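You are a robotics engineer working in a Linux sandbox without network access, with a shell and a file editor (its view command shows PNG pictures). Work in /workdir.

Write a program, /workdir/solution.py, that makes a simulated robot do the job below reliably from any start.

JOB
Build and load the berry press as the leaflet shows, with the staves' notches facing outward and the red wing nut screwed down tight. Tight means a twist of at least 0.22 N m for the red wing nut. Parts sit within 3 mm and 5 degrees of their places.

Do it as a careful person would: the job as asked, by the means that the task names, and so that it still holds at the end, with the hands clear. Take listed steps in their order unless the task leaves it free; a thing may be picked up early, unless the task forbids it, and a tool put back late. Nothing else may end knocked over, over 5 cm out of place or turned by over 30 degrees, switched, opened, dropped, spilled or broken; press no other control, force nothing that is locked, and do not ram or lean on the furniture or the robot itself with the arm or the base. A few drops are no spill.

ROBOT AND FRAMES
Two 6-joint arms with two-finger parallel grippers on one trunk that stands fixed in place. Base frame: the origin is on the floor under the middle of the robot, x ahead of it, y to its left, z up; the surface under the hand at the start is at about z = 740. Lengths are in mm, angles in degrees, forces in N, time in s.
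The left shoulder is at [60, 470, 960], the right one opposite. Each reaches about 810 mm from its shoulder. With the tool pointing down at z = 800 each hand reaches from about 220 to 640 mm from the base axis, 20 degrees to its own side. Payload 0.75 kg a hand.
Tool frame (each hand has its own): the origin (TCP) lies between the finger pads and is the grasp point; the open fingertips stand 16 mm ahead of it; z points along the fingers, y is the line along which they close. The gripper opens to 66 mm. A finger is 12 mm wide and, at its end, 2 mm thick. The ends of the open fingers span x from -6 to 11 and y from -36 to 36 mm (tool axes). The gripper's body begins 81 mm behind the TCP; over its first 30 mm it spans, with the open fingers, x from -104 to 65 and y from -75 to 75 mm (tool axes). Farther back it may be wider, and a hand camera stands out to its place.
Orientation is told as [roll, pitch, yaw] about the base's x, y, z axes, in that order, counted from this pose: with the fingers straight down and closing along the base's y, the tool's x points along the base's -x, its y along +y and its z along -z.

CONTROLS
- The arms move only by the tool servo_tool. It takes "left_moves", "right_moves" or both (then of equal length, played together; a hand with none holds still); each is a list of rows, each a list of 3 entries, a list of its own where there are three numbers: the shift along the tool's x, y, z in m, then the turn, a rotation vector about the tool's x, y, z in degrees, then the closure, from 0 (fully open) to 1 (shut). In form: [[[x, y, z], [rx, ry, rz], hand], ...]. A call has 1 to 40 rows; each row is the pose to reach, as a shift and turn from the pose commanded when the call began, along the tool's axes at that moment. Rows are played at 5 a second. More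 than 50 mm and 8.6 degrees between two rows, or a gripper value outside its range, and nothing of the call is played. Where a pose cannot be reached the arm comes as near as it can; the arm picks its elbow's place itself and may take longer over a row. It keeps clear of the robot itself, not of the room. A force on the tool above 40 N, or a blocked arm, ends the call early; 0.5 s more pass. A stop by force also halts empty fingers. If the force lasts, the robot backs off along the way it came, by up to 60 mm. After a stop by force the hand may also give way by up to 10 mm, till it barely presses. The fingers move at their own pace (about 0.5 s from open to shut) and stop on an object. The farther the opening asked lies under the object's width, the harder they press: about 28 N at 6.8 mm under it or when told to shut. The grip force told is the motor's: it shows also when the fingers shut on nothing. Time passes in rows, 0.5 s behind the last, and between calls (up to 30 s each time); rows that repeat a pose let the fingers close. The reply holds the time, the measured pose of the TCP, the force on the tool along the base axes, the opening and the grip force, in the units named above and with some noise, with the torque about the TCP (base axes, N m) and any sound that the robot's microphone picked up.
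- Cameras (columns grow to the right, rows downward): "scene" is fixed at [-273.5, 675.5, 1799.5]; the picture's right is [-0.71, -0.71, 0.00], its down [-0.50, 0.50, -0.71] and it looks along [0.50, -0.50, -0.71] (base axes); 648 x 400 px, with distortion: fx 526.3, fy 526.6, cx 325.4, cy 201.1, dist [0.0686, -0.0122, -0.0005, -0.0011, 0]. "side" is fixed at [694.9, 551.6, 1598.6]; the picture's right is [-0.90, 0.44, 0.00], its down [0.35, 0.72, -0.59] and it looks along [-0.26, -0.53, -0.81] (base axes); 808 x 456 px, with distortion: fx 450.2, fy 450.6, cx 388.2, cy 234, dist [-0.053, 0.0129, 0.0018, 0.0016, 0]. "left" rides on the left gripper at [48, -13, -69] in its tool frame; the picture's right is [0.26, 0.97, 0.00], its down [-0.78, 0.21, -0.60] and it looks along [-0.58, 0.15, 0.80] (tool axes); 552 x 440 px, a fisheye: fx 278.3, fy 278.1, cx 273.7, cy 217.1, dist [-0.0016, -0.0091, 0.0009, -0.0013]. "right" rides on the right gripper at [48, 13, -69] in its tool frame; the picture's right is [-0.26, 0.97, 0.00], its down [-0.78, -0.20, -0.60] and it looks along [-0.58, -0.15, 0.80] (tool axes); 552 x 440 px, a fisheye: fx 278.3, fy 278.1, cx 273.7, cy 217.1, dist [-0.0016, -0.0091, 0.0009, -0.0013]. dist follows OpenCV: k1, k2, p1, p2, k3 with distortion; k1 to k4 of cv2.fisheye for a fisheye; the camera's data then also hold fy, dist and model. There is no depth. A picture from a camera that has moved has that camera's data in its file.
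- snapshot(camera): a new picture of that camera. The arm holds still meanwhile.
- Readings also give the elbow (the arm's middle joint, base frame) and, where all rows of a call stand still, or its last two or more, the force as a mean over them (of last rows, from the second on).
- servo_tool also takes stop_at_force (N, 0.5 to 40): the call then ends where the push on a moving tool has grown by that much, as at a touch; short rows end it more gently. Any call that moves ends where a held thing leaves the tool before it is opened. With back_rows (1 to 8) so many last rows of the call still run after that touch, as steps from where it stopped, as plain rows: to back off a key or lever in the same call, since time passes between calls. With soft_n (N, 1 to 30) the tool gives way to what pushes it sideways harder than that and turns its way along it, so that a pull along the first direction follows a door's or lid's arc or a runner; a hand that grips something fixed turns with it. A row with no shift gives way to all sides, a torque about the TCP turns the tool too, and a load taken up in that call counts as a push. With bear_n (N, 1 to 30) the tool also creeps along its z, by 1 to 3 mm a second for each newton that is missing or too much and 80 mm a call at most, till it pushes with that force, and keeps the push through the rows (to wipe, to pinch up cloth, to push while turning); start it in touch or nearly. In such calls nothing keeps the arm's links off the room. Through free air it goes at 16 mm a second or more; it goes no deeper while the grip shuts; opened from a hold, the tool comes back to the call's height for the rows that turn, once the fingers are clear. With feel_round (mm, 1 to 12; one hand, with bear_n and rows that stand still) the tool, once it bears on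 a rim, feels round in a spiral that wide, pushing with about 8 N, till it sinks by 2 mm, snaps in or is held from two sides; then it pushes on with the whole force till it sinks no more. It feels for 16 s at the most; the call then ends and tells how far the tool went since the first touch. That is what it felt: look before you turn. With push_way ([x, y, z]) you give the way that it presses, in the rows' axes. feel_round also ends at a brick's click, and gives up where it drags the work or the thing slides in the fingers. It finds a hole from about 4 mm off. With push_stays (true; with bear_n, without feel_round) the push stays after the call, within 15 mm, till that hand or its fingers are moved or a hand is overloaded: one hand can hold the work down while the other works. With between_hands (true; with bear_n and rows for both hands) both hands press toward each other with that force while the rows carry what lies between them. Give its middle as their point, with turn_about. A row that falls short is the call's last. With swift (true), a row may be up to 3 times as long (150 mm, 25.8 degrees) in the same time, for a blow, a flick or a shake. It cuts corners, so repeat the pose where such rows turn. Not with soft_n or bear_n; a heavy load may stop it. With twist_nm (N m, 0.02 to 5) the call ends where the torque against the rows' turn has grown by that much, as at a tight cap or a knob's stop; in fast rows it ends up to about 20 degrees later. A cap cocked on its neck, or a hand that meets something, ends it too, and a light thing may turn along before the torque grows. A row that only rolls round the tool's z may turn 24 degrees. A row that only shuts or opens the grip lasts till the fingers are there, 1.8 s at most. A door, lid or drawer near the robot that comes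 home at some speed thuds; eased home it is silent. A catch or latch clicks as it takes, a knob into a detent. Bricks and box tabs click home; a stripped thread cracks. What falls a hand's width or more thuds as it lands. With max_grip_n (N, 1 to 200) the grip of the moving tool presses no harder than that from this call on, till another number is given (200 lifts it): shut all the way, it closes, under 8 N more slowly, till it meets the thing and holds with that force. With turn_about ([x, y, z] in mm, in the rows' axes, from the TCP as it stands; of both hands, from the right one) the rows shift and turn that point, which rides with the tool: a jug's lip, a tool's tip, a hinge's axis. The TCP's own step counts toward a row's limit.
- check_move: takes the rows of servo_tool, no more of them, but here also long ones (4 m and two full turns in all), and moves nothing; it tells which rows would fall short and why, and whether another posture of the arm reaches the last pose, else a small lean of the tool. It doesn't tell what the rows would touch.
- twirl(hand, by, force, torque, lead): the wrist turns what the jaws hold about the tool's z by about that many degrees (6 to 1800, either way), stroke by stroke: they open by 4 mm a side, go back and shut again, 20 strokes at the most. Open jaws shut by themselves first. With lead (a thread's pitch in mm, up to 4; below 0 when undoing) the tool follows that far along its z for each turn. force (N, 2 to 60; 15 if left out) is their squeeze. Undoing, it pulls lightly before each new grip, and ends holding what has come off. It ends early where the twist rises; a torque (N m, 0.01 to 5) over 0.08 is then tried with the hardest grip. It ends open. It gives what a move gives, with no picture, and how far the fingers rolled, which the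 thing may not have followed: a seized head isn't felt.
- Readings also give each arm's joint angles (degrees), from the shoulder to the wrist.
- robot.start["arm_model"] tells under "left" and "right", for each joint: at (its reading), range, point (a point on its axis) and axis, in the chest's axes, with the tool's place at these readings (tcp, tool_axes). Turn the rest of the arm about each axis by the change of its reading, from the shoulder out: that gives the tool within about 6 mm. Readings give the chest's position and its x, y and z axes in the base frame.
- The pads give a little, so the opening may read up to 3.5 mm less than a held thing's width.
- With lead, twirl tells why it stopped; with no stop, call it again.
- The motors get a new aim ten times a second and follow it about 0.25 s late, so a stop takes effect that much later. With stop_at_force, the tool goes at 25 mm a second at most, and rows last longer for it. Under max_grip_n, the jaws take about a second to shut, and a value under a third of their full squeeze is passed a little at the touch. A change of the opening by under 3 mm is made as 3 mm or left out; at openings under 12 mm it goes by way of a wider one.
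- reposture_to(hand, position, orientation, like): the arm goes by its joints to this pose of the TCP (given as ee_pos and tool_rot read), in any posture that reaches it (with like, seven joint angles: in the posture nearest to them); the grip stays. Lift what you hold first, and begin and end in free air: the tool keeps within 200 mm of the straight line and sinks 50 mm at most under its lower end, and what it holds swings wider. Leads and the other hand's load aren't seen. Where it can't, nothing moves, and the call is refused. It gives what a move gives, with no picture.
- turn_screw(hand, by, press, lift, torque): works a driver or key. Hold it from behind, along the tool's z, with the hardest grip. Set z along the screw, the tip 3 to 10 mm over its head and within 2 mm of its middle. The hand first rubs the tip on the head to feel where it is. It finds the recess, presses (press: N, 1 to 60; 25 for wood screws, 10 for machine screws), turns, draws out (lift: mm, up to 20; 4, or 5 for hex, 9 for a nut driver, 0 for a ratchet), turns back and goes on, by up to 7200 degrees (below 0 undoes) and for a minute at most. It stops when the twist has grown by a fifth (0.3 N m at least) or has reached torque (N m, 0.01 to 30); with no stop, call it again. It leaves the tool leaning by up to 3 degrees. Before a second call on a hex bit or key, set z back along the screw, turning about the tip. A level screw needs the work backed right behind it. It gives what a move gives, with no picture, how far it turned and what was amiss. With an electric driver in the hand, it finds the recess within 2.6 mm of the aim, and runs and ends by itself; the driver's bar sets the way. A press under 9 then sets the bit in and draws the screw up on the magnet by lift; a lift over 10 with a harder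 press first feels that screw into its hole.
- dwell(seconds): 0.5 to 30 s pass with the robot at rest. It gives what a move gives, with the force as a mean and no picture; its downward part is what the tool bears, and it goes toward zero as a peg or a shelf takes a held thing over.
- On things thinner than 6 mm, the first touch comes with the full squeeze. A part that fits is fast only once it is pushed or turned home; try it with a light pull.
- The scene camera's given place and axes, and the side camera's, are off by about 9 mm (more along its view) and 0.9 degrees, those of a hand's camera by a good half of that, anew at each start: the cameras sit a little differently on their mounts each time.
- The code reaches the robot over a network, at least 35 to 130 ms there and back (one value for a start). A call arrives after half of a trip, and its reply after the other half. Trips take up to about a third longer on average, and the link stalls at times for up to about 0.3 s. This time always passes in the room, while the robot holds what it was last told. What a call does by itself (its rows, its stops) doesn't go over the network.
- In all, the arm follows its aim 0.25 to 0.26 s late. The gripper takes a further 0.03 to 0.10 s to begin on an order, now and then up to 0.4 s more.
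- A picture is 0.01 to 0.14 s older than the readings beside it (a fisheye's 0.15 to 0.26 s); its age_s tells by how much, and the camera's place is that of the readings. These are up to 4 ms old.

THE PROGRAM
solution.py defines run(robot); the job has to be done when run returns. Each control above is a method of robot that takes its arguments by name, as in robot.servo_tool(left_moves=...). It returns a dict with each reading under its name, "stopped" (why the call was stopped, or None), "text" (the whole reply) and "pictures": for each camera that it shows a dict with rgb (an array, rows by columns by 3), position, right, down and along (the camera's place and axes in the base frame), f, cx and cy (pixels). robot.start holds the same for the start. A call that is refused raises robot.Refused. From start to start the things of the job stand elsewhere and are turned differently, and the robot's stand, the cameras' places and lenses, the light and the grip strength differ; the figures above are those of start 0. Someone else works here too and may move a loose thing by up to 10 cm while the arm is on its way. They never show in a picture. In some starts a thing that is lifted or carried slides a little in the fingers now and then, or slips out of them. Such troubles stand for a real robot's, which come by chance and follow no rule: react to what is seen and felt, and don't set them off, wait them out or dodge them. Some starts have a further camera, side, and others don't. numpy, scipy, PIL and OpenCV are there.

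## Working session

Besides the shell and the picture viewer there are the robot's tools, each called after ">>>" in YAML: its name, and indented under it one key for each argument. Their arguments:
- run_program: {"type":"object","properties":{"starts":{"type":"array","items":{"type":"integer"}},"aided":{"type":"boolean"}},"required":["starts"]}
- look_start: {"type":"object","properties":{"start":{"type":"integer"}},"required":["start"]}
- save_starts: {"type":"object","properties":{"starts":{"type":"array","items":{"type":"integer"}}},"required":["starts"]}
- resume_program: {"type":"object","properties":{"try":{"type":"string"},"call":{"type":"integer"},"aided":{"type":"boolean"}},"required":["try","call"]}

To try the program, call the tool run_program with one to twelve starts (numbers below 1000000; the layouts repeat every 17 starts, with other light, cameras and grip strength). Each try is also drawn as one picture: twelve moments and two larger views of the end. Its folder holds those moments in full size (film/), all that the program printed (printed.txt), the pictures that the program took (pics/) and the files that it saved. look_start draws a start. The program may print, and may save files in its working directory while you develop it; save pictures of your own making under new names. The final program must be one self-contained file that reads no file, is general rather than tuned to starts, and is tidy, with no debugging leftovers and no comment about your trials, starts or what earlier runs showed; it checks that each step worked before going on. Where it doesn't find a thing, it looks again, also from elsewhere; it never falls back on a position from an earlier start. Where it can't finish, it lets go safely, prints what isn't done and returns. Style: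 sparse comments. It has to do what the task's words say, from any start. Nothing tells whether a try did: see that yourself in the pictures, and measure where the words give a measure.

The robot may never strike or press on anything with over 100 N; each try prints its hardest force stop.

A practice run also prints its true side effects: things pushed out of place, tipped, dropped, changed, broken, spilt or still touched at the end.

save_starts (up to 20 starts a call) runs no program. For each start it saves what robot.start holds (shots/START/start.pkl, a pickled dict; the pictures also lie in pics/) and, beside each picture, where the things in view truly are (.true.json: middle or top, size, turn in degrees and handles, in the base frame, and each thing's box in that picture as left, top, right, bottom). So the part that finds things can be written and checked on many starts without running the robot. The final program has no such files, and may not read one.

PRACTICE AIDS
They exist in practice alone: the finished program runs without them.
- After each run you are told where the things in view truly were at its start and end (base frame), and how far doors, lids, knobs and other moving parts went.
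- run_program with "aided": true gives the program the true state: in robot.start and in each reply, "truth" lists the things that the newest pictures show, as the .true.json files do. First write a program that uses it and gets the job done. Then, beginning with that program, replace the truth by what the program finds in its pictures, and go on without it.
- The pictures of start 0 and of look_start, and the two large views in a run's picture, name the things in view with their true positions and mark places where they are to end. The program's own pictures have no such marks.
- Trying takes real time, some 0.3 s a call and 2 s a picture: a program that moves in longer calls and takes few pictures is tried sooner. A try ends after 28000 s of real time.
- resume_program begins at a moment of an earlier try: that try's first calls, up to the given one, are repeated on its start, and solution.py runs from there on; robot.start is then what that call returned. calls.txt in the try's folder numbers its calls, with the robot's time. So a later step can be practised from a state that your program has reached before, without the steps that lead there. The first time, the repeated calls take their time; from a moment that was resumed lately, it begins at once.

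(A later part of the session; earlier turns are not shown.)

```bash
cd /workdir && cat src/10_geom.py src/15_kin.py src/18_shape.py src/20_shapes.py src/22_base.py src/24_parts.py
```

```text
from collections import Counter, namedtuple
from contextlib import contextmanager
from copy import copy
from functools import lru_cache, partial
from itertools import islice, permutations, product
from operator import itemgetter

import numpy as np
import cv2
from scipy.ndimage import maximum_filter1d
from scipy.optimize import least_squares
from scipy.spatial import ConvexHull, cKDTree
from scipy.spatial.transform import Rotation

TABLE = 740.0
EX, EY, EZ = np.eye(3)
first = itemgetter(0)


# ---------------------------------------------------------------- geometry

def unit(v):
    v = np.asarray(v, float)
    return v / (np.linalg.norm(v, axis=-1, keepdims=True) + 1e-12)


def norm(v):
    return float(np.linalg.norm(v))


def wrap(a, period=360.0):
    return (a + period / 2) % period - period / 2


def heading(v):
    return float(np.degrees(np.arctan2(v[1], v[0])))


def polar(angle, r=1.0, z=0.0):
    return np.array([r * np.cos(np.radians(angle)), r * np.sin(np.radians(angle)), z])


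def pose(x=0.0, y=0.0, z=0.0, yaw=0.0):
    T = turn(EZ * yaw)
    T[:3, 3] = x, y, z
    return T


def turn(rotvec):
    T = np.eye(4)
    T[:3, :3] = cv2.Rodrigues(np.radians(rotvec))[0]
    return T


def motion(d):
    """Pose from a shift (mm) and a rotation vector (degrees)."""
    T = turn(d[3:])
    T[:3, 3] = d[:3]
    return T


def offset(T):
    return np.r_[T[:3, 3], Rotation.from_matrix(T[:3, :3]).as_rotvec(degrees=True)]


def inv(T):
    M = np.eye(4)
    M[:3, :3] = T[:3, :3].T
    M[:3, 3] = -T[:3, :3].T @ T[:3, 3]
    return M


def apply(T, P):
    return np.asarray(P, float) @ T[:3, :3].T + T[:3, 3]


def shifted(T, d):
    M = T.copy()
    M[:3, 3] += d
    return M


def yaw_of(T):
    return heading(T[:3, 0])


def lean_of(T):
    return float(np.degrees(np.arccos(np.clip(T[2, 2], -1, 1))))


def gap(A, B):
    """Distance and angle between two poses."""
    d = offset(inv(A) @ B)
    return norm(d[:3]), norm(d[3:])


# ---------------------------------------------------------------- kinematics

SHOULDER = {'left': np.array([60.0, 470.0, 960.0]), 'right': np.array([60.0, -470.0, 960.0])}
DOWN = turn(EY * 180)
UPPER, FORE, HAND = np.array([59.55, 0, 300.0]), 300.0, 199.8
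REACH = 590.0
PLATFORM = np.array([160.0, 838.0])  # its front face and its top


def forward(side, q):
    T = pose(*SHOULDER[side], q[0]) @ turn(EY * q[1]) @ pose(*UPPER) @ turn(EY * q[2]) @ pose(z=FORE, yaw=q[3])
    return T @ turn(EY * q[4]) @ pose(z=HAND, yaw=q[5])


def wrist(side, T):
    return T[:3, 3] - HAND * T[:3, 2] - SHOULDER[side]


def joints(side, T):
    w, upper, bend = wrist(side, T), norm(UPPER), np.arctan2(UPPER[0], UPPER[2])
    elbow = np.arccos(np.clip((w @ w - upper ** 2 - FORE ** 2) / (2 * FORE * upper), -1, 1))
    lift = np.arctan2(np.hypot(w[0], w[1]), w[2]) - np.arctan2(FORE * np.sin(elbow), upper + FORE * np.cos(elbow))
    q = np.r_[heading(w), np.degrees([lift - bend, elbow + bend])]
    M = (inv(pose(yaw=q[0]) @ turn(EY * (q[1] + q[2]))) @ T)[:3, :3]
    return np.r_[q, heading(M[:, 2]), np.degrees(np.arccos(np.clip(M[2, 2], -1, 1))), heading(M[2] * [-1, 1, 1])]


def change(A, B):
    """Shift and turn from pose A to pose B, along the base axes."""
    return np.r_[B[:3, 3] - A[:3, 3], Rotation.from_matrix(B[:3, :3] @ A[:3, :3].T).as_rotvec(degrees=True)]


def jacobian(side, q):
    T = forward(side, q)
    return np.transpose([change(T, forward(side, q + 0.01 * e)) / 0.01 for e in np.eye(6)])


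# ---------------------------------------------------------------- shapes

class Shape:
    """Convex pieces and turned profiles, with points along their edges."""

    def __init__(self, colour=None):
        self.colour, self.cover = colour, self
        self.edges = np.zeros((0, 14))
        self.hulls, self.cones, self.corners, self.faces, self.skins = [], [], [], [], {}

    def add_edges(self, P, T, Na, Nb, crease, weight):
        n = len(P)
        cols = [np.broadcast_to(c, (n, 3)) for c in (P, T, Na, Nb)]
        self.edges = np.vstack([self.edges, np.c_[(*cols, np.full(n, crease), np.full(n, weight))]])

    def hull(self, points, step=4.0, weight=1.0, sharp=20.0, keep=None):
        points = np.asarray(points, float)
        h = ConvexHull(points)
        self.hulls.append(h.equations[np.unique(h.equations.round(4), axis=0, return_index=True)[1]])
        self.corners.append(points[h.vertices])
        self.faces.extend(points[h.simplices])
        for i, tri in enumerate(h.simplices if weight else []):
            for k, j in enumerate(h.neighbors[i]):
                na, nb = h.equations[i, :3], h.equations[j, :3]
                if j < i or na @ nb > 0.9999:
                    continue
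                a, b = points[np.delete(tri, k)]
                n = int(norm(b - a) / step + 0.7)
                if n and (keep is None or keep(a, b)):
                    P = a + np.outer((np.arange(n) + 0.5) / n, b - a)
                    self.add_edges(P, unit(b - a), na, nb, na @ nb < np.cos(np.radians(sharp)), weight)
        return self

    def box(self, x, y, z, at=np.eye(4), **options):
        return self.hull(apply(at, [(a, b, c) for a in x for b in y for c in z]), **options)

    def prism(self, section, x, at=np.eye(4), **options):
        """A section in y and z, drawn out along x."""
        return self.hull(apply(at, [(a, b, c) for a in x for b, c in section]), **options)

    def lathe(self, profile, centre=(0.0, 0.0), step=4.0, weight=1.0, sharp=20.0, hide=()):
        """A closed profile of (r, z), counterclockwise, turned about an upright axis."""
        prof = np.asarray(profile, float)
        side = unit(np.roll(prof, -1, 0) - prof)
        normals = np.c_[side[:, 1], -side[:, 0]]
        for i, (r, z) in enumerate(prof):
            nxt = prof[(i + 1) % len(prof)]
            if max(r, nxt[0]) > 0:
                self.cones.append([*centre, r, z, *nxt, *normals[i], step, weight])
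            if r > 0:
                n = int(2 * np.pi * r / step) + 6
                a = (np.arange(n) + 0.37 * i) * 2 * np.pi / n
                out = np.c_[np.cos(a), np.sin(a), 0 * a]
                P = out * r + [*centre, z]
                na, nb = (out * m[0] + EZ * m[1] for m in (normals[i - 1], normals[i]))
                self.corners.append(P[::max(1, n // 16)])
                if weight and i not in hide:
                    crease = normals[i - 1] @ normals[i] < np.cos(np.radians(sharp))
                    self.add_edges(P, np.cross(EZ, out), na, nb, crease, weight)
        return self

    def outline(self, eye):
        """Edge points that face the eye: place, direction, outward normal (0 at creases), weight."""
        E = self.edges
        to_eye = unit(eye - E[:, :3])
        fa, fb = (E[:, 6:9] * to_eye).sum(1), (E[:, 9:12] * to_eye).sum(1)
        rim = fa * fb < 0
        ok = rim | ((E[:, 12] > 0) & (np.minimum(fa, fb) > 0))
        rows = [np.c_[E[:, :6], unit(E[:, 6:9] + E[:, 9:12]) * rim[:, None], E[:, 13]][ok]]
        for cx, cy, r0, z0, r1, z1, a, b, step, weight in self.cones:
            e = eye - [cx, cy, 0]
            c = (r0 - b * (e[2] - z0) / a) / np.hypot(e[0], e[1] + 1e-9) if a > 0.3 and weight else 2
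            n = int(np.hypot(r1 - r0, z1 - z0) / step + 0.5)
            for s in (-1, 1) if abs(c) < 1 and n else ():
                out = polar(heading(e) + s * np.degrees(np.arccos(c)))
                p0, p1 = out * r0 + [cx, cy, z0], out * r1 + [cx, cy, z1]
                P = p0 + np.outer((np.arange(n) + 0.5) / n, p1 - p0)
                rows.append(np.c_[P, np.tile(np.r_[unit(p1 - p0), out * a + EZ * b, weight], (n, 1))])
        return np.vstack(rows)

    def hides(self, eye, P, slack=0.5):
        """Which of the points lie behind this shape as seen from the eye."""
        hidden = np.zeros(len(P), bool)
        D = P - eye
        length = np.linalg.norm(D, axis=1)
        D = D / length[:, None]
        mid, size = self.ball()
        along = D @ (mid - eye)
        near = np.flatnonzero((norm(mid - eye) ** 2 - along ** 2 < size ** 2) & (length > along - size))
        D, end, hit = D[near], length[near] - slack, hidden[near]
        with np.errstate(divide='ignore', invalid='ignore'):
            for planes in self.hulls if len(near) else ():
                rate = D @ planes[:, :3].T
                t = -(planes[:, :3] @ eye + planes[:, 3] + 0.05) / rate
                enter, leave = np.where(rate < 0, t, 0).max(1), np.where(rate >= 0, t, 1e9).min(1)
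                hit |= enter < np.minimum(leave, end)
            for cx, cy, r0, z0, r1, z1, a, b, _, _ in self.cones if len(near) else ():
                e = eye - [cx, cy, 0]
                if abs(a) < 1e-6:
                    roots = [(z0 - e[2]) / D[:, 2]]
                else:
                    k, m = r0 - b * (e[2] - z0) / a, -b * D[:, 2] / a
                    A, B = (D[:, :2] ** 2).sum(1) - m * m, D[:, :2] @ e[:2] - k * m
                    root = np.sqrt(B * B - A * (e[:2] @ e[:2] - k * k) - 1e-3)
                    roots = [(-B - root) / A, (-B + root) / A]
                for t in roots:
                    X = e + D * t[:, None]
                    s = (np.hypot(X[:, 0], X[:, 1]) - r0) / (r1 - r0) if abs(a) < 1e-6 else (X[:, 2] - z0) / (z1 - z0)
                    hit |= (t > 0) & (t < end - slack) & (s >= 0) & (s <= 1)
        hidden[near] = hit
        return hidden

    def ball(self):
        if not hasattr(self, 'points'):
            self.points = np.vstack(self.corners)
            self.middle = (self.points.min(0) + self.points.max(0)) / 2
            self.size = np.linalg.norm(self.points - self.middle, axis=1).max() + 2
        return self.middle, self.size

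    def skin(self, step):
        """Points all over the surface, about a step apart."""
        if step not in self.skins:
            P = []
            for a, b, c in self.faces:
                n = int(max(norm(a - b), norm(b - c), norm(c - a)) / step * 1.5) + 1
                u, v = np.triu_indices(n + 1)
                P.append(a + np.outer(u, b - c) / n + np.outer(v, c - a) / n)
            for cx, cy, r0, z0, r1, z1, *_ in self.cones:
                for r, z in np.linspace((r0, z0), (r1, z1), int(np.hypot(r1 - r0, z1 - z0) / step) + 2):
                    a = np.linspace(0, 2 * np.pi, int(2 * np.pi * r / step) + 2)
                    P.append(np.c_[cx + r * np.cos(a), cy + r * np.sin(a), z + 0 * a])
            P = np.vstack(P)
            P = P[np.argsort(-np.linalg.norm(P - self.ball()[0], axis=1))]
            self.skins[step] = P[np.unique(np.floor(P / step), axis=0, return_index=True)[1]]
        return self.skins[step]


def finger_shape(side):
    def points(rows):
        return [(x, side * y, z) for x, y, z in rows]
    blade = [(8.8, 0, 16), (-0.9, 0, 16), (8.8, 2.1, 16), (-0.9, 2.1, 16),
             (20.2, 5.7, -42), (20.2, 27.8, -42), (-25.8, 6.9, -54), (-25.8, 26, -54)]
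    shape = Shape('dark').hull(points(blade), step=1.5, sharp=120, keep=lambda a, b: max(a[2], b[2]) > 0)
    swollen = [(x + np.sign(x - 4), y + (1 if i % 2 * (i > 3) or i in (2, 3) else -1), z + 1) for i, (x, y, z) in enumerate(blade)]
    shape.cover = Shape().hull(points(swollen), weight=0)
    knuckle = [(21, -41), (26, -46), (28, -54), (25, -61), (20, -80), (-26, -80), (-27, -52)]
    shape.cover.hull(points([(x, y, z) for x, z in knuckle for y in (4.5, 29)]), weight=0)
    return shape


FINGERS = {side: finger_shape(side) for side in (-1, 1)}


def fingers(width, **options):
    return [Body(FINGERS[side], pose(y=side * width / 2), **options) for side in (-1, 1)]


def hand_shape(side):
    body = Shape().box((-26, 26), (-76, 76), (-112, -76), weight=0).box((-104, -20), (-24, 24), (-140, -92), weight=0)
    return body.box((25, 68), (side * 3, side * 25), (-95, -66), weight=0).box((-35, 35), (-35, 35), (-235, -110), weight=0)


HANDS = {'left': hand_shape(-1), 'right': hand_shape(1)}


@lru_cache(None)
def hand_cloud(side, width):
    """Points on the gripper's body and its fingers, in the tool's frame; a narrow gap between the fingers counts as solid."""
    clouds = [HANDS[side].skin(7)]
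    for way, finger in FINGERS.items():
        tip, rest = finger.skin(2), finger.cover.skin(5)
        points = np.vstack([tip[tip[:, 2] > -25], rest[rest[:, 2] <= -25]])
        clouds.append(points + EY * way * width / 2)
    if width < 26:
        clouds.append(points[::3] * [1, 0, 1])
    return np.vstack(clouds)


def base_shape():
    s = Shape('green').lathe([(0, 39.7), (91.6, 39.7), (93.5, 46), (97, 62), (91.5, 62), (91.5, FLOOR), (0, FLOOR)], hide=(5,), sharp=40)
    top, slant = 67.3, np.tan(np.radians(18))
    for k in range(10):
        at = pose(yaw=18 + 36 * k)
        wall = [(77.3, FLOOR), (77.3, top), (72.1, top), (70.2, 64.6), (70.2, FLOOR)]
        s.hull(apply(at, [(r, side * r * slant, z) for side in (-1, 1) for r, z in wall]), sharp=35,
               keep=lambda a, b: min(a[2], b[2]) > 60 and norm(a - b) > 20)
        lip = [(50.6, FLOOR), (50.6, top), (54.2, top), (55.2, 65.5), (55.2, FLOOR)]
        s.hull(apply(at, [(r, y, z) for y in (-10, 10) for r, z in lip]), sharp=35, keep=lambda a, b: max(a[2], b[2]) > 60)
        wedge = [(59, 3.2, FLOOR), (59, 3.2, 64), (59.6, 2.2, top), (73.4, 7.9, FLOOR), (73.4, 7.9, 64), (73.4, 6.7, top)]
        s.hull(apply(pose(yaw=36 * k), [(r, side * y, z) for side in (-1, 1) for r, y, z in wedge]), sharp=35,
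               keep=lambda a, b: min(a[2], b[2]) > 66)
    s.prism([(-9.1, FLOOR), (9.1, FLOOR), (6.4, 57.4), (-6.4, 57.4)], (-46, 46))
    leg = [(105.7, 10, 2.5), (88, 10, 2.5), (76.6, 12.8, 39.7), (50, 12.8, 39.7)]
    for a in (90, 210, 330):
        s.hull(apply(pose(yaw=a), [(r, side * y, z) for side in (-1, 1) for r, y, z in leg]), keep=lambda a, b: min(a[2], b[2]) < 30)
    return s


FLOOR, SPINDLE_TOP = 50.0, 216.0
BASE = base_shape()
SPINDLE = Shape('steel').lathe([(0, 57), (6.9, 57), (6.9, SPINDLE_TOP - 4), (3.9, SPINDLE_TOP), (0, SPINDLE_TOP)], hide=(1,))
PRESS = [(BASE, np.eye(4)), (SPINDLE, np.eye(4))]
SPOUT = Shape().box((-8, 8), (-127, -85), (15, 50), weight=0)


def arc(r, y, n):
    a = np.degrees(np.arcsin(y / r))
    return [polar(b, r)[:2] for b in np.linspace(a, 180 - a, n)]


def stave_shape():
    trunk = [(a * x, b * y, z) for a in (-1, 1) for b in (-1, 1) for x, y, z in ((13.6, 6.2, 0), (14.5, 7, 5), (14.5, 7, 77.6))]
    tenon = [(14.5, -7, 77.6), (14.5, 1.6, 77.6), (14.5, 1.6, 90), (13.3, -1.8, 95), (13.3, -6.8, 95), (14.5, -7, 90)]
    s = Shape('oak').hull(trunk, step=2, sharp=40)
    return s.hull([(a * x, y, z) for a in (-1, 1) for x, y, z in tenon], step=2, sharp=40)


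def hoop_shape(Ri=67, Ro=73, H=16, L=91.5, lw=10.2, Rc=68.5, zc=7):
    s = Shape('green').lathe([(Rc, 0), (Ro, 0), (Ro, H), (Ri, H), (Ri, zc)], sharp=50)
    for side in (-1, 1):
        s.box((side * (Ro - 1), side * L), (-lw, lw), (0, H), step=2.5)
    return s


def bag_shape():
    half = ((48.7, 10.7, 0), (47.7, 10.7, 22), (43.9, 12.5, 29.6), (41.8, 20.3, 31))
    rings = half + tuple((r, flat, -z) for r, flat, z in half[1:])
    return Shape('berry').hull([(x, y - 29.5, z + 31) for r, flat, z in rings for x, y in arc(r, flat, 17)], step=3, sharp=80)


def board_shape(R=53, H=13.7, ky=28, kr=7.8, kb=5.8, kh=40, y0=0.3, hr=9):
    s = Shape('beech')
    outer, inner = arc(R, y0, 25), arc(hr, y0, 5)
    for k in range(4):
        s.hull([(x, y - 26.5, z) for x, y in outer[6 * k:6 * k + 7] + inner[k:k + 2] for z in (0, H)], step=3, sharp=40,
               keep=lambda a, b: norm(a - b) < 30 or max(a[1], b[1]) < -26)
    return s.lathe([(0, H), (kb, H), (kr, kh), (0, kh)], centre=(0, ky - 26.5), step=2, hide=(1,))


def block_shape():
    return Shape('walnut').box((-11.1, 11.1), (-27.1, 27.1), (0.9, 35.1), step=2.5)


def plate_shape(R=37.6, t=5.5, rb=15.8, H=19.5, rh=7.6):
    s = Shape('grey').lathe([(rh, t - 0.5), (R, t - 0.5), (R, t), (rb, t), (rb, H), (rh, H)], step=2.5, hide=(0,))
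    return s.lathe([(rh, 0), (R - 1, 0), (R - 1, t - 1), (rh, t - 1)], weight=0)


def nut_shape(R=16.6, H=24.8, rh=6.7, L=44.5, t=5.3, z0=5.4, z1=24.4, ze=13.8, xe=33):
    s = Shape('red').lathe([(rh, 0), (R, 0), (R, H), (rh, H)], step=2.5)
    for side in (-1, 1):
        s.hull([(side * x, y, z) for y in (-t, t) for x, z in ((14, z0), (xe, z0), (L, ze), (L, z1), (14, z1))], step=2.5, sharp=50)
    return s


def rack_shape():
    s = Shape().box((-116, 116), (-44, 44), (-8, 0), weight=0)
    for y in ((-44, -38.5), (-22.5, -16), (16, 22.5), (38.5, 44)):
        s.box((-116, 116), y, (0, 10), weight=0)
    return s


class Kind:
    """A kind of part, or a group of them: shape, the turn after which it looks the same, and its level as supplied."""

    def __init__(self, name, shape, period, level=TABLE, slots=(np.eye(4),), reversible=False):
        self.name, self.shape, self.period, self.level, self.reversible = name, shape, period, level, reversible
        self.parts = [(shape, at) for at in slots]
        corners = np.vstack([apply(at, np.vstack(shape.corners)) for at in slots])
        self.middle = (corners.min(0) + corners.max(0)) / 2
        self.radius = np.linalg.norm(corners - self.middle, axis=1).max()

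    def resting(self, rotvec):
        """The pose, over the origin and touching its level, of a part that is turned so."""
        T = turn(rotvec) @ pose(*-self.middle)
        return shifted(T, -apply(T, self.shape.skin(4))[:, 2].min() * EZ)

    def settled(self, T):
        """A measured pose, made upright where it is nearly so and kept out of the table."""
        if self.reversible and lean_of(T) > 90:
            T = T @ pose(*self.middle) @ turn(180 * EY) @ pose(*-self.middle)
        p = apply(T, self.middle)
        for level in (TABLE, self.level):
            if lean_of(T) < 6 and abs(p[2] - self.middle[2] - level) < 4.5:
                return pose(p[0], p[1], level, yaw_of(T)) @ pose(*-self.middle[:2])
        return shifted(T, max(0, TABLE - apply(T, self.shape.skin(4))[:, 2].min()) * EZ)


BAG = Kind('pulp bag', bag_shape(), 360, TABLE + 4, reversible=True)
STAVE = Kind('stave', stave_shape(), 360, TABLE + 8)
HOOP = Kind('hoop', hoop_shape(), 180, reversible=True)
BOARD = Kind('half board', board_shape(), 360)
BLOCK = Kind('block', block_shape(), 180, reversible=True)
PLATE = Kind('plate', plate_shape(), 15)
NUT = Kind('wing nut', nut_shape(), 180)
BAG_PAIR = Kind('tray', BAG.shape, 180, BAG.level, [pose(yaw=a) @ pose(y=35) for a in (0, 180)])
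STAVE_ROWS = Kind('rack', STAVE.shape, 360, STAVE.level, [pose(x, y) for y in (30, -30) for x in range(-88, 89, 44)])
RACK = Kind('rack', rack_shape(), 180)
TRAY = Kind('tray', Shape().box((-68, 68), (-77, 77), (-4, 12), weight=0), 180)
HEAP = Kind('heap', Shape().box((-45, 45), (-45, 45), (95, 100), weight=0), 90)
```

```bash
cd /workdir && cat src/30_view.py src/32_colours.py src/35_fit.py src/37_find.py
```

```text
# ---------------------------------------------------------------- pictures

class Lens:
    def __init__(self, pic):
        self.f = np.array([pic['f'], pic.get('fy', pic['f'])])
        self.c = np.array([pic['cx'], pic['cy']])
        self.k = np.asarray(pic.get('dist', np.zeros(5)), float)
        self.fisheye = pic.get('model') == 'fisheye'
        self.size = np.array(pic['rgb'].shape[1::-1])

    def project(self, Q):
        k = self.k
        r = np.hypot(Q[..., 0], Q[..., 1]) + 1e-9
        if self.fisheye:
            a = np.minimum(np.arctan2(r, Q[..., 2]), 1.5)
            m = a * (1 + a ** 2 * (k[0] + a ** 2 * (k[1] + a ** 2 * (k[2] + a ** 2 * k[3]))))
        else:
            a = np.minimum(r / np.maximum(Q[..., 2], 1e-3), 1.5)
            m = a * (1 + a ** 2 * (k[0] + a ** 2 * k[1]))
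        return Q[..., :2] * (m / r)[..., None] * self.f + self.c

    def rays(self, uv):
        K = np.array([[self.f[0], 0, self.c[0]], [0, self.f[1], self.c[1]], [0, 0, 1]])
        undistort = cv2.fisheye.undistortPoints if self.fisheye else cv2.undistortPoints
        xy = undistort(np.asarray(uv, float).reshape(-1, 1, 2), K, self.k).reshape(-1, 2)
        return unit(np.c_[xy, np.ones(len(xy))])

    def inside(self, uv, margin=3):
        ok = (uv > margin).all(-1) & (uv < self.size - 1 - margin).all(-1)
        return ok & (np.linalg.norm((uv - self.c) / self.f, axis=-1) < 1.0) if self.fisheye else ok


def sample(image, uv):
    uv = np.asarray(uv, np.float32)
    flat = uv.reshape(-1, 2)
    rows = -(-len(flat) // 1024)
    grid = np.resize(flat, (max(rows, 1), 1024, 2)) if len(flat) else np.zeros((1, 1024, 2), np.float32)
    out = cv2.remap(image, grid, None, cv2.INTER_LINEAR, borderMode=cv2.BORDER_REPLICATE)
    return out.reshape(-1, *image.shape[2:])[:len(flat)].reshape(*uv.shape[:-1], *image.shape[2:])


def above(x, level, soft):
    return np.clip((x - level) / (2 * soft) + 0.5, 0, 1)


def between(x, low, high, soft):
    return above(x, low, soft) - above(x, high, soft)


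def beech(shading):
    return lambda light, red, blue: above(red - blue + np.maximum(shading * light, 0.35 * light), 0.085, 0.07) * above(-red, -0.21, 0.04)


# Tones are logarithms, counted from the table's colour.
COLOURS = {
    'green': lambda light, red, blue: above(-red, 0.22, 0.08),
    'dark': lambda light, red, blue: above(-light, 0.5, 0.25),
    'steel': lambda light, red, blue: 0.5 + 0 * light,
    'oak': lambda light, red, blue: above(red, 0.16, 0.05) * above(-blue, 0.1, 0.06),
    'glossy oak': lambda light, red, blue: between(red, 0.13, 0.6, 0.07),
    'tan': lambda light, red, blue: above(red, 0.05, 0.08) * (1 - above(red + blue, 0.42, 0.08)),
    'walnut': lambda light, red, blue: between(red, 0.19, 0.55, 0.05) * between(blue, -0.3, 0.08, 0.05),
    'pale walnut': lambda *tones: np.maximum(COLOURS['walnut'](*tones), 0.6 * COLOURS['tan'](*tones)),
    'red': lambda light, red, blue: above(red - blue, 0.4, 0.1) * above(red, 0.55, 0.1),
    'berry': lambda light, red, blue: between(red, 0.08, 0.74, 0.05) * above(blue - np.minimum(0.4 * red, 0.1), 0.03, 0.05),
    'glossy berry': lambda light, red, blue: above(red, 0.05, 0.1) * above(red + blue, 0.15, 0.15),
    'pale berry': lambda *tones: np.maximum(COLOURS['glossy berry'](*tones), 0.7 * above(tones[1], -0.16, 0.06)),
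    'beech': beech(0.35), 'near beech': beech(0.28), 'shaded beech': beech(0.17),
    'grey': lambda light, red, blue: above(blue - red, 0.11, 0.05) * between(red, -0.2, 0.08, 0.04),
    'table': lambda light, red, blue: between(red, -0.08, 0.1, 0.02) * between(blue, -0.18, 0.11, 0.02) * above(light, -0.9, 0.1),
    'paper': lambda light, red, blue: above(blue - red, 0.16, 0.04) * above(light, -0.5, 0.1),
}
ON_TABLE = {'oak': 'glossy oak', 'berry': 'glossy berry', 'walnut': 'pale walnut', 'beech': 'near beech'}
ON_PRESS = {'oak': 'tan', 'berry': 'pale berry', 'walnut': 'pale walnut', 'beech': 'shaded beech'}


class View:
    """A picture, with its camera's mount on the tool and the tool's estimated pose."""

    def __init__(self, pic, tool, mount, white=np.zeros(3), own=()):
        self.pic, self.lens = pic, Lens(pic)
        self.tool, self.mount, self.own = tool, mount, list(own)
        rgb = cv2.GaussianBlur(pic['rgb'].astype(np.float32), (0, 0), 0.6)
        r, g, b = np.moveaxis(np.log(rgb + 10) - np.float32(white), 2, 0)
        self.glare = (above(rgb[..., :2], 249, 4) @ [0.45, 0.4]) * (1 - above(rgb[..., 2], 247, 5))  # pale wood, overexposed
        self.tones = np.dstack([(r + g + b) / 3, r - g, b - g])
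        self.masks = {}

    @property
    def camera(self):
        return self.tool @ self.mount

    def project(self, P):
        return self.lens.project(apply(inv(self.camera), P))

    def on_level(self, uv, z):
        D = self.lens.rays(uv) @ self.camera[:3, :3].T
        eye = self.camera[:3, 3]
        return eye + D * ((z - eye[2]) / np.minimum(D[:, 2], -1e-3))[:, None]

    def mask(self, colour):
        if colour not in self.masks:
            mask = COLOURS[colour](*np.moveaxis(self.tones, 2, 0))
            self.masks[colour] = np.maximum(mask, self.glare * ('beech' in colour)).astype(np.float32)
        return self.masks[colour]

    def clear(self):
        """1 where the picture shows neither the lens's rim nor the hand."""
        if 'clear' not in self.masks:
            mask = self.lens.inside(np.dstack(np.meshgrid(*map(np.arange, self.lens.size))), 0).astype(np.float32)
            for shape, T, _ in solids(self, []):
                for corners in shape.cover.corners:
                    P = (corners + (corners[:, None] - corners) * np.linspace(0, 1, 6)[:, None, None, None]).reshape(-1, 3)
                    cv2.fillConvexPoly(mask, cv2.convexHull(self.project(apply(T, P)).astype(np.int32)), 0)
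            self.masks['clear'] = mask
        return self.masks['clear']


class Body:
    """Shapes whose common pose a fit may change by about sigma, along and about the axes of a pivot."""

    def __init__(self, parts, T, sigma=0.0, held=False, pivot=None, seen=1.0):
        self.parts = [(parts, np.eye(4))] if isinstance(parts, Shape) else parts
        self.held, self.seen, self.prior = held, seen, T
        self.pivot = pivot if pivot is not None else np.eye(4) if held else pose(*T[:3, 3], yaw_of(T))
        self.sigma = np.maximum(np.broadcast_to(sigma, 6), 1e-3)
        self.d = np.zeros(6)
        self.score, self.count, self.spread = 0.0, 0, self.sigma

    @property
    def T(self):
        return self.pivot @ motion(self.d) @ inv(self.pivot) @ self.prior

    def placed(self, view):
        return view.tool @ self.T if self.held else self.T


def solids(view, bodies):
    return [(shape, body.placed(view) @ at, body.seen) for body in bodies + view.own for shape, at in body.parts]


def covered(eye, P, things):
    hidden = np.zeros(len(P), bool)
    for shape, T, seen in things:
        M = inv(T)
        hidden[~hidden] = (shape if seen else shape.cover).hides(apply(M, eye), apply(M, P[~hidden]))
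    return hidden


class Trace:
    """The edge points of one shape that a view shows, and the steps in the picture near them."""

    def __init__(self, view, shape, T, things, cropped=True):
        eye = view.camera[:3, 3]
        E = shape.outline(apply(inv(T), eye))
        E[:, :9] = np.c_[apply(T, E[:, :3]), E[:, 3:6] @ T[:3, :3].T, E[:, 6:9] @ T[:3, :3].T]
        E = E[view.lens.inside(view.project(E[:, :3]))] if cropped else E[np.abs(E[:, 6:9]).sum(1) > 0]
        E = E[~covered(eye, E[:, :3], things)]
        self.colour, self.P, self.uv = shape.colour, E[:, :3], view.project(E[:, :3])
        along = view.project(self.P + 0.1 * E[:, 3:6]) - self.uv
        self.normal = unit(along) @ [[0, 1], [-1, 0]]
        self.normal[((view.project(self.P + 0.1 * E[:, 6:9]) - self.uv) * self.normal).sum(1) < 0] *= -1
        self.weight = E[:, 9] * np.minimum(1, np.linalg.norm(along, axis=1) / 0.07)
        self.rim = np.abs(E[:, 6:9]).sum(1) > 0
        if self.rim.any():
            beyond = eye + 1500 * view.lens.rays((self.uv + 2.5 * self.normal)[self.rim]) @ view.camera[:3, :3].T
            self.rim[self.rim] = ~covered(eye, beyond, [t for t in things if t[0].colour == shape.colour])

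    def search(self, view, reach):
        s = np.arange(-reach - 4, reach + 5.0)
        line = self.uv[:, None] + s[:, None] * self.normal[:, None]
        side = (self.normal @ [[0, 1], [-1, 0]])[:, None] * 1.2
        tones = sum(sample(view.tones, line + k * side) for k in (-1, 0, 1)) / 3
        step = np.linalg.norm((tones[:, 2:] - tones[:, :-2]) * [1.0, 1.5, 1.5], axis=2)
        a, b, c = step[:, 2:-4], step[:, 3:-3], step[:, 4:-2]
        self.place = s[4:-4] + np.clip(0.5 * (a - c) / np.minimum(a - 2 * b + c, -1e-6), -0.5, 0.5)
        self.strength = np.where((b >= a) & (b > c) & (b > 0.025), b ** 2 / (b ** 2 + 0.07 ** 2), 0)
        m = sample(view.mask(self.colour), line)
        inner, outer = (m[:, 1:-7] + m[:, 2:-6]) / 2, (m[:, 6:-2] + m[:, 7:-1]) / 2
        self.strength *= np.where(self.rim[:, None], (0.02 + inner) * (1 - 0.9 * outer), 0.4 * (0.05 + inner * outer))
        self.strength *= view.lens.inside(line[:, 4:-4], 2)

    def pull(self, view, X, width):
        """How far off the nearby steps lie, how well they match, and how that changes with each point."""
        now = view.project(X)
        miss = self.place - ((now - self.uv) * self.normal).sum(1)[:, None]
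        like = self.strength * np.exp(-0.5 * (miss / width) ** 2)
        total = like.sum(1)
        grad = np.stack([((view.project(X + 0.1 * e) - now) * self.normal).sum(1) for e in np.eye(3)], 1) / 0.1
        return (like * miss).sum(1) / (total + 1e-9), total, grad


def fit(view, bodies, tool_sigma=0.0, reach=10, finest=0.8):
    """Moves the bodies and the view's tool pose till the bodies' edges lie on the picture's."""
    hand = Body([], view.tool, tool_sigma, pivot=pose(*view.tool[:3, 3]))
    watched = [b for b in bodies if b.seen]
    free = [hand] + [b for b in watched if b.sigma.max() > 0.01]
    stiffness = np.concatenate([b.sigma ** -2.0 for b in free])
    width = reach / 2
    while True:
        things, traces = solids(view, bodies), []
        for b in watched:
            for shape, at in b.parts:
                trace = Trace(view, shape, b.placed(view) @ at, things)
                trace.search(view, int(2.5 * width) + 1)
                traces.append((b, trace, apply(inv(b.placed(view)), trace.P)))
        for w in np.maximum(width * np.array([1, 1, 0.8, 0.65, 0.55]), finest):
            H, g = np.diag(stiffness), -stiffness * np.concatenate([b.d for b in free])
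            for b in watched:
                b.count = b.matched = 1e-9
            for b, trace, P in traces:
                X = apply(b.placed(view), P)
                miss, total, grad = trace.pull(view, X, w)
                weight = trace.weight * np.where(trace.rim, 1, min(1, (1.5 / w) ** 2))
                trust = weight * total / (total + 0.08)
                b.count, b.matched = b.count + weight.sum(), b.matched + trust.sum()
                trust *= b.seen * np.minimum(1, 0.25 + total) / (4 * min(w, 2.5) ** 2)
                J = np.zeros((len(X), len(g)))
                for i, f in enumerate(free):
                    if f is b or (f is hand and not b.held):
                        G = view.tool @ f.pivot if f.held else f.pivot
                        arm = np.radians(np.cross(X - apply(G, f.d[:3]), grad))
                        J[:, 6 * i:6 * i + 6] = np.c_[grad @ G[:3, :3], arm @ G[:3, :3]] * (1 if f is b else -1)
                H += J.T @ (J * trust[:, None])
                g += J.T @ (trust * miss)
            for b, step in zip(free, np.linalg.solve(H, g).reshape(-1, 6)):
                b.d = b.d + step
            view.tool = hand.T
        if width <= finest:
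            break
        width = max(width * 0.5, finest)
    for b in watched:
        b.score = b.matched / (b.count + 1)
    for b, spread in zip(free, np.sqrt(np.diag(np.linalg.inv(H))).reshape(-1, 6)):
        b.spread = spread
    view.score = sum(b.matched for b in watched if not b.held) / sum([1] + [b.count for b in watched if not b.held])
    view.spread, view.knowledge = hand.spread, np.linalg.inv(np.linalg.inv(H)[:6, :6]) - np.diag(stiffness[:6])


def hunt(view, parts, starts, reach):
    """For each start pose, the nearby level shift at which the outline best fences in the parts' colour."""
    colour = parts[0][0].colour
    blur = max(1.0, reach / 12)
    mask = cv2.GaussianBlur(view.mask(colour), (0, 0), blur)
    clear = view.clear()
    grid = np.stack(np.meshgrid(*[np.linspace(-reach, reach, 13)] * 2), -1).reshape(-1, 1, 2)
    found = []
    for T in starts:
        things = [(shape, T @ at, 1) for shape, at in parts]
        traces = [Trace(view, shape, at, things, False) for shape, at, _ in things]
        uv, normal = (np.vstack([getattr(t, name)[t.rim] for t in traces]) for name in ('uv', 'normal'))
        if len(uv) < 8:
            continue
        every = len(uv) // 120 + 1
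        uv, normal = uv[::every] + grid, normal[::every] * 1.8 * blur
        match = ((sample(mask, uv - normal) - sample(mask, uv + normal)) * sample(clear, uv)).mean(1)
        middle = apply(T, parts[0][0].ball()[0])
        moved = view.on_level(view.project(middle) + grid[match.argmax()], middle[2])[0]
        found.append((match.max(), shifted(T, moved - middle)))
    return sorted(found, key=lambda f: -f[0])


def swing(view, body, steps):
    """Starts a body at that one of a grid of motions at which its outline best fences in its colour."""
    shape, frame = body.parts[0][0], view.tool @ body.pivot if body.held else body.pivot
    trace = Trace(view, shape, body.placed(view), solids(view, [body]))
    if trace.rim.sum() < 8:
        return
    every = np.flatnonzero(trace.rim)[::trace.rim.sum() // 150 + 1]
    P, normal, weight = apply(inv(frame), trace.P[every]), trace.normal[every], trace.weight[every]
    mask, D = cv2.GaussianBlur(view.mask(shape.colour), (0, 0), 1.5), np.array(list(product(*steps)), float)
    turns = Rotation.from_rotvec(D[:, 3:], degrees=True).as_matrix()
    uv = view.project(apply(frame, P @ turns.transpose(0, 2, 1) + D[:, None, :3]))
    match = (sample(mask, uv - 2.5 * normal) - sample(mask, uv + 2.5 * normal)) @ weight / weight.sum()
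    body.d = D[np.argmax(match - 0.01 * np.linalg.norm(D / body.sigma, axis=1))]


def span(reach, step):
    return np.arange(-reach, reach + step / 2, step)


def blobs(view, colour, level, least):
    """Where the patches of a colour lie at that level, and their areas in square millimetres."""
    mask = cv2.morphologyEx((view.mask(colour) * view.clear() > 0.5).astype(np.uint8), cv2.MORPH_OPEN, np.ones((3, 3)))
    _, _, stats, middles = cv2.connectedComponentsWithStats(mask)
    found = []
    for pixels, uv in zip(stats[1:, cv2.CC_STAT_AREA], middles[1:]):
        p = view.on_level(uv, level)[0]
        scale = norm(p - view.camera[:3, 3]) / view.lens.f[0]
        if pixels * scale ** 2 > least and pixels > 40 and 120 < p[0] < 800 and abs(p[1]) < 750:
            found.append((p, pixels * scale ** 2, scale))
    return found


def merit(view, body):
    """How well a fitted body matches: its edges, the colour they fence in, and how much of it is in view."""
    things, eye = solids(view, [body]), view.camera[:3, 3]
    steps, shown = [[0]], []
    for shape, T, _ in things[:len(body.parts)]:
        trace, mask = Trace(view, shape, T, things), view.mask(shape.colour)
        steps.append((sample(mask, trace.uv - 3 * trace.normal) - sample(mask, trace.uv + 3 * trace.normal))[trace.rim])
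        uv = view.project(apply(T, shape.skin(6)))
        shown.append((sample(view.clear(), uv) * view.lens.inside(uv)).mean())
    return body.score * np.concatenate(steps).mean() * np.mean(shown)


def appraise(view, kind, T, reach):
    """A body of that kind fitted near a pose on its level, with its merit."""
    tool, body = view.tool, Body(kind.parts, T, (8, 8, 0, 0, 0, 10))
    fit(view, [body], (0, 0, 3, 0.3, 0.3, 0), reach)
    body.view, body.kind, body.merit = view, kind, merit(view, body) + max(0, body.score - 0.55)
    view.tool = tool
    return body


def spot(view, kind):
    """Bodies of a kind that the view shows on their level."""
    for p, area, scale in blobs(view, kind.shape.colour, kind.level + kind.middle[2], 0.35 * kind.radius ** 2):
        if area > 12 * kind.radius ** 2 or scale > 2.0:
            continue
        starts = [pose(p[0], p[1], kind.level, yaw) for yaw in range(0, kind.period, 15)]
        tried = []
        for match, T in hunt(view, kind.parts, starts, min(0.8 * kind.radius, 50) / scale):
            if match < 0.12 or len(tried) == 3:
                break
            if all(abs(wrap(yaw_of(T) - yaw_of(S), kind.period)) > 35 for S in tried):
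                tried.append(T)
                T = hunt(view, kind.parts, [T @ pose(yaw=a) for a in (-6, 0, 6)], 12)[0][1]
                yield appraise(view, kind, T, int(3 + 6 / scale))


def spot_group(views, group, shifts):
    """The best match of a group of parts; as a row also matches when shifted by a part, the views vote on that."""
    found = sorted((body for view in views for body in spot(view, group)), key=lambda b: -b.merit)
    if not found:
        return None
    witnesses = list(dict.fromkeys(b.view for b in found if norm(b.T[:3, 3] - found[0].T[:3, 3]) < 100))[:4]
    votes = [[appraise(view, group, found[0].T @ pose(x), 10) for view in witnesses] for x in shifts]
    return max(max(votes, key=lambda bodies: sum(b.merit for b in bodies)), key=lambda b: b.merit)


def table_front(views):
    """How near a thing may stand: a little behind the last edge across the table that is neither a seam nor a shadow."""
    across = np.arange(150, 400, 1.5)
    P, rows = np.stack(np.meshgrid(across, np.arange(-560, 560, 8.0), TABLE), -1)[:, :, 0], []
    for view in views:
        uv = view.project(P)
        sees = (sample(view.clear(), uv) > 0.99) & (np.linalg.norm(P - view.camera[:3, 3], axis=2) < 480)
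        tones = cv2.blur(sample(view.tones, uv), (1, 5)) * [0.5, 3, 3]
        sharp = maximum_filter1d(np.linalg.norm(tones[:, 8:-5] - tones[:, 5:-8], axis=2), 7, axis=1)
        lasting = np.linalg.norm(tones[:, 13:] - tones[:, :-13], axis=2)
        rows.append(np.ma.array(np.minimum(sharp, lasting), mask=~(sees[:, 13:] & sees[:, :-13])))
    step = np.ma.median(np.ma.vstack(rows), 0).filled(0)
    return across[5:-8][step >= 0.75 * step.max()][-1] + 20


def walls(views):
    """Points of the table where the leaflet or a wall stands."""
    P = np.stack(np.meshgrid(np.arange(564, 900, 6.0), np.arange(-800, 800, 6.0), TABLE), -1)[:, :, 0]
    wood, paper = np.zeros((2, *P.shape[:2]))
    for view in views:
        uv = view.project(P)
        sees = sample(view.clear(), uv) * view.lens.inside(uv) * (np.linalg.norm(P - view.camera[:3, 3], axis=2) < 750)
        wood += sees * sample(view.mask('table'), uv)
        paper += sees * sample(view.mask('paper'), uv)
    _, labels, stats, _ = cv2.connectedComponentsWithStats((paper > np.maximum(wood, 0.7)).astype(np.uint8))
    large = ((labels > 0) & (stats[labels, cv2.CC_STAT_AREA] > 300)).astype(np.uint8)
    return P[cv2.morphologyEx(large, cv2.MORPH_CLOSE, np.ones((9, 9))) > 0]
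```

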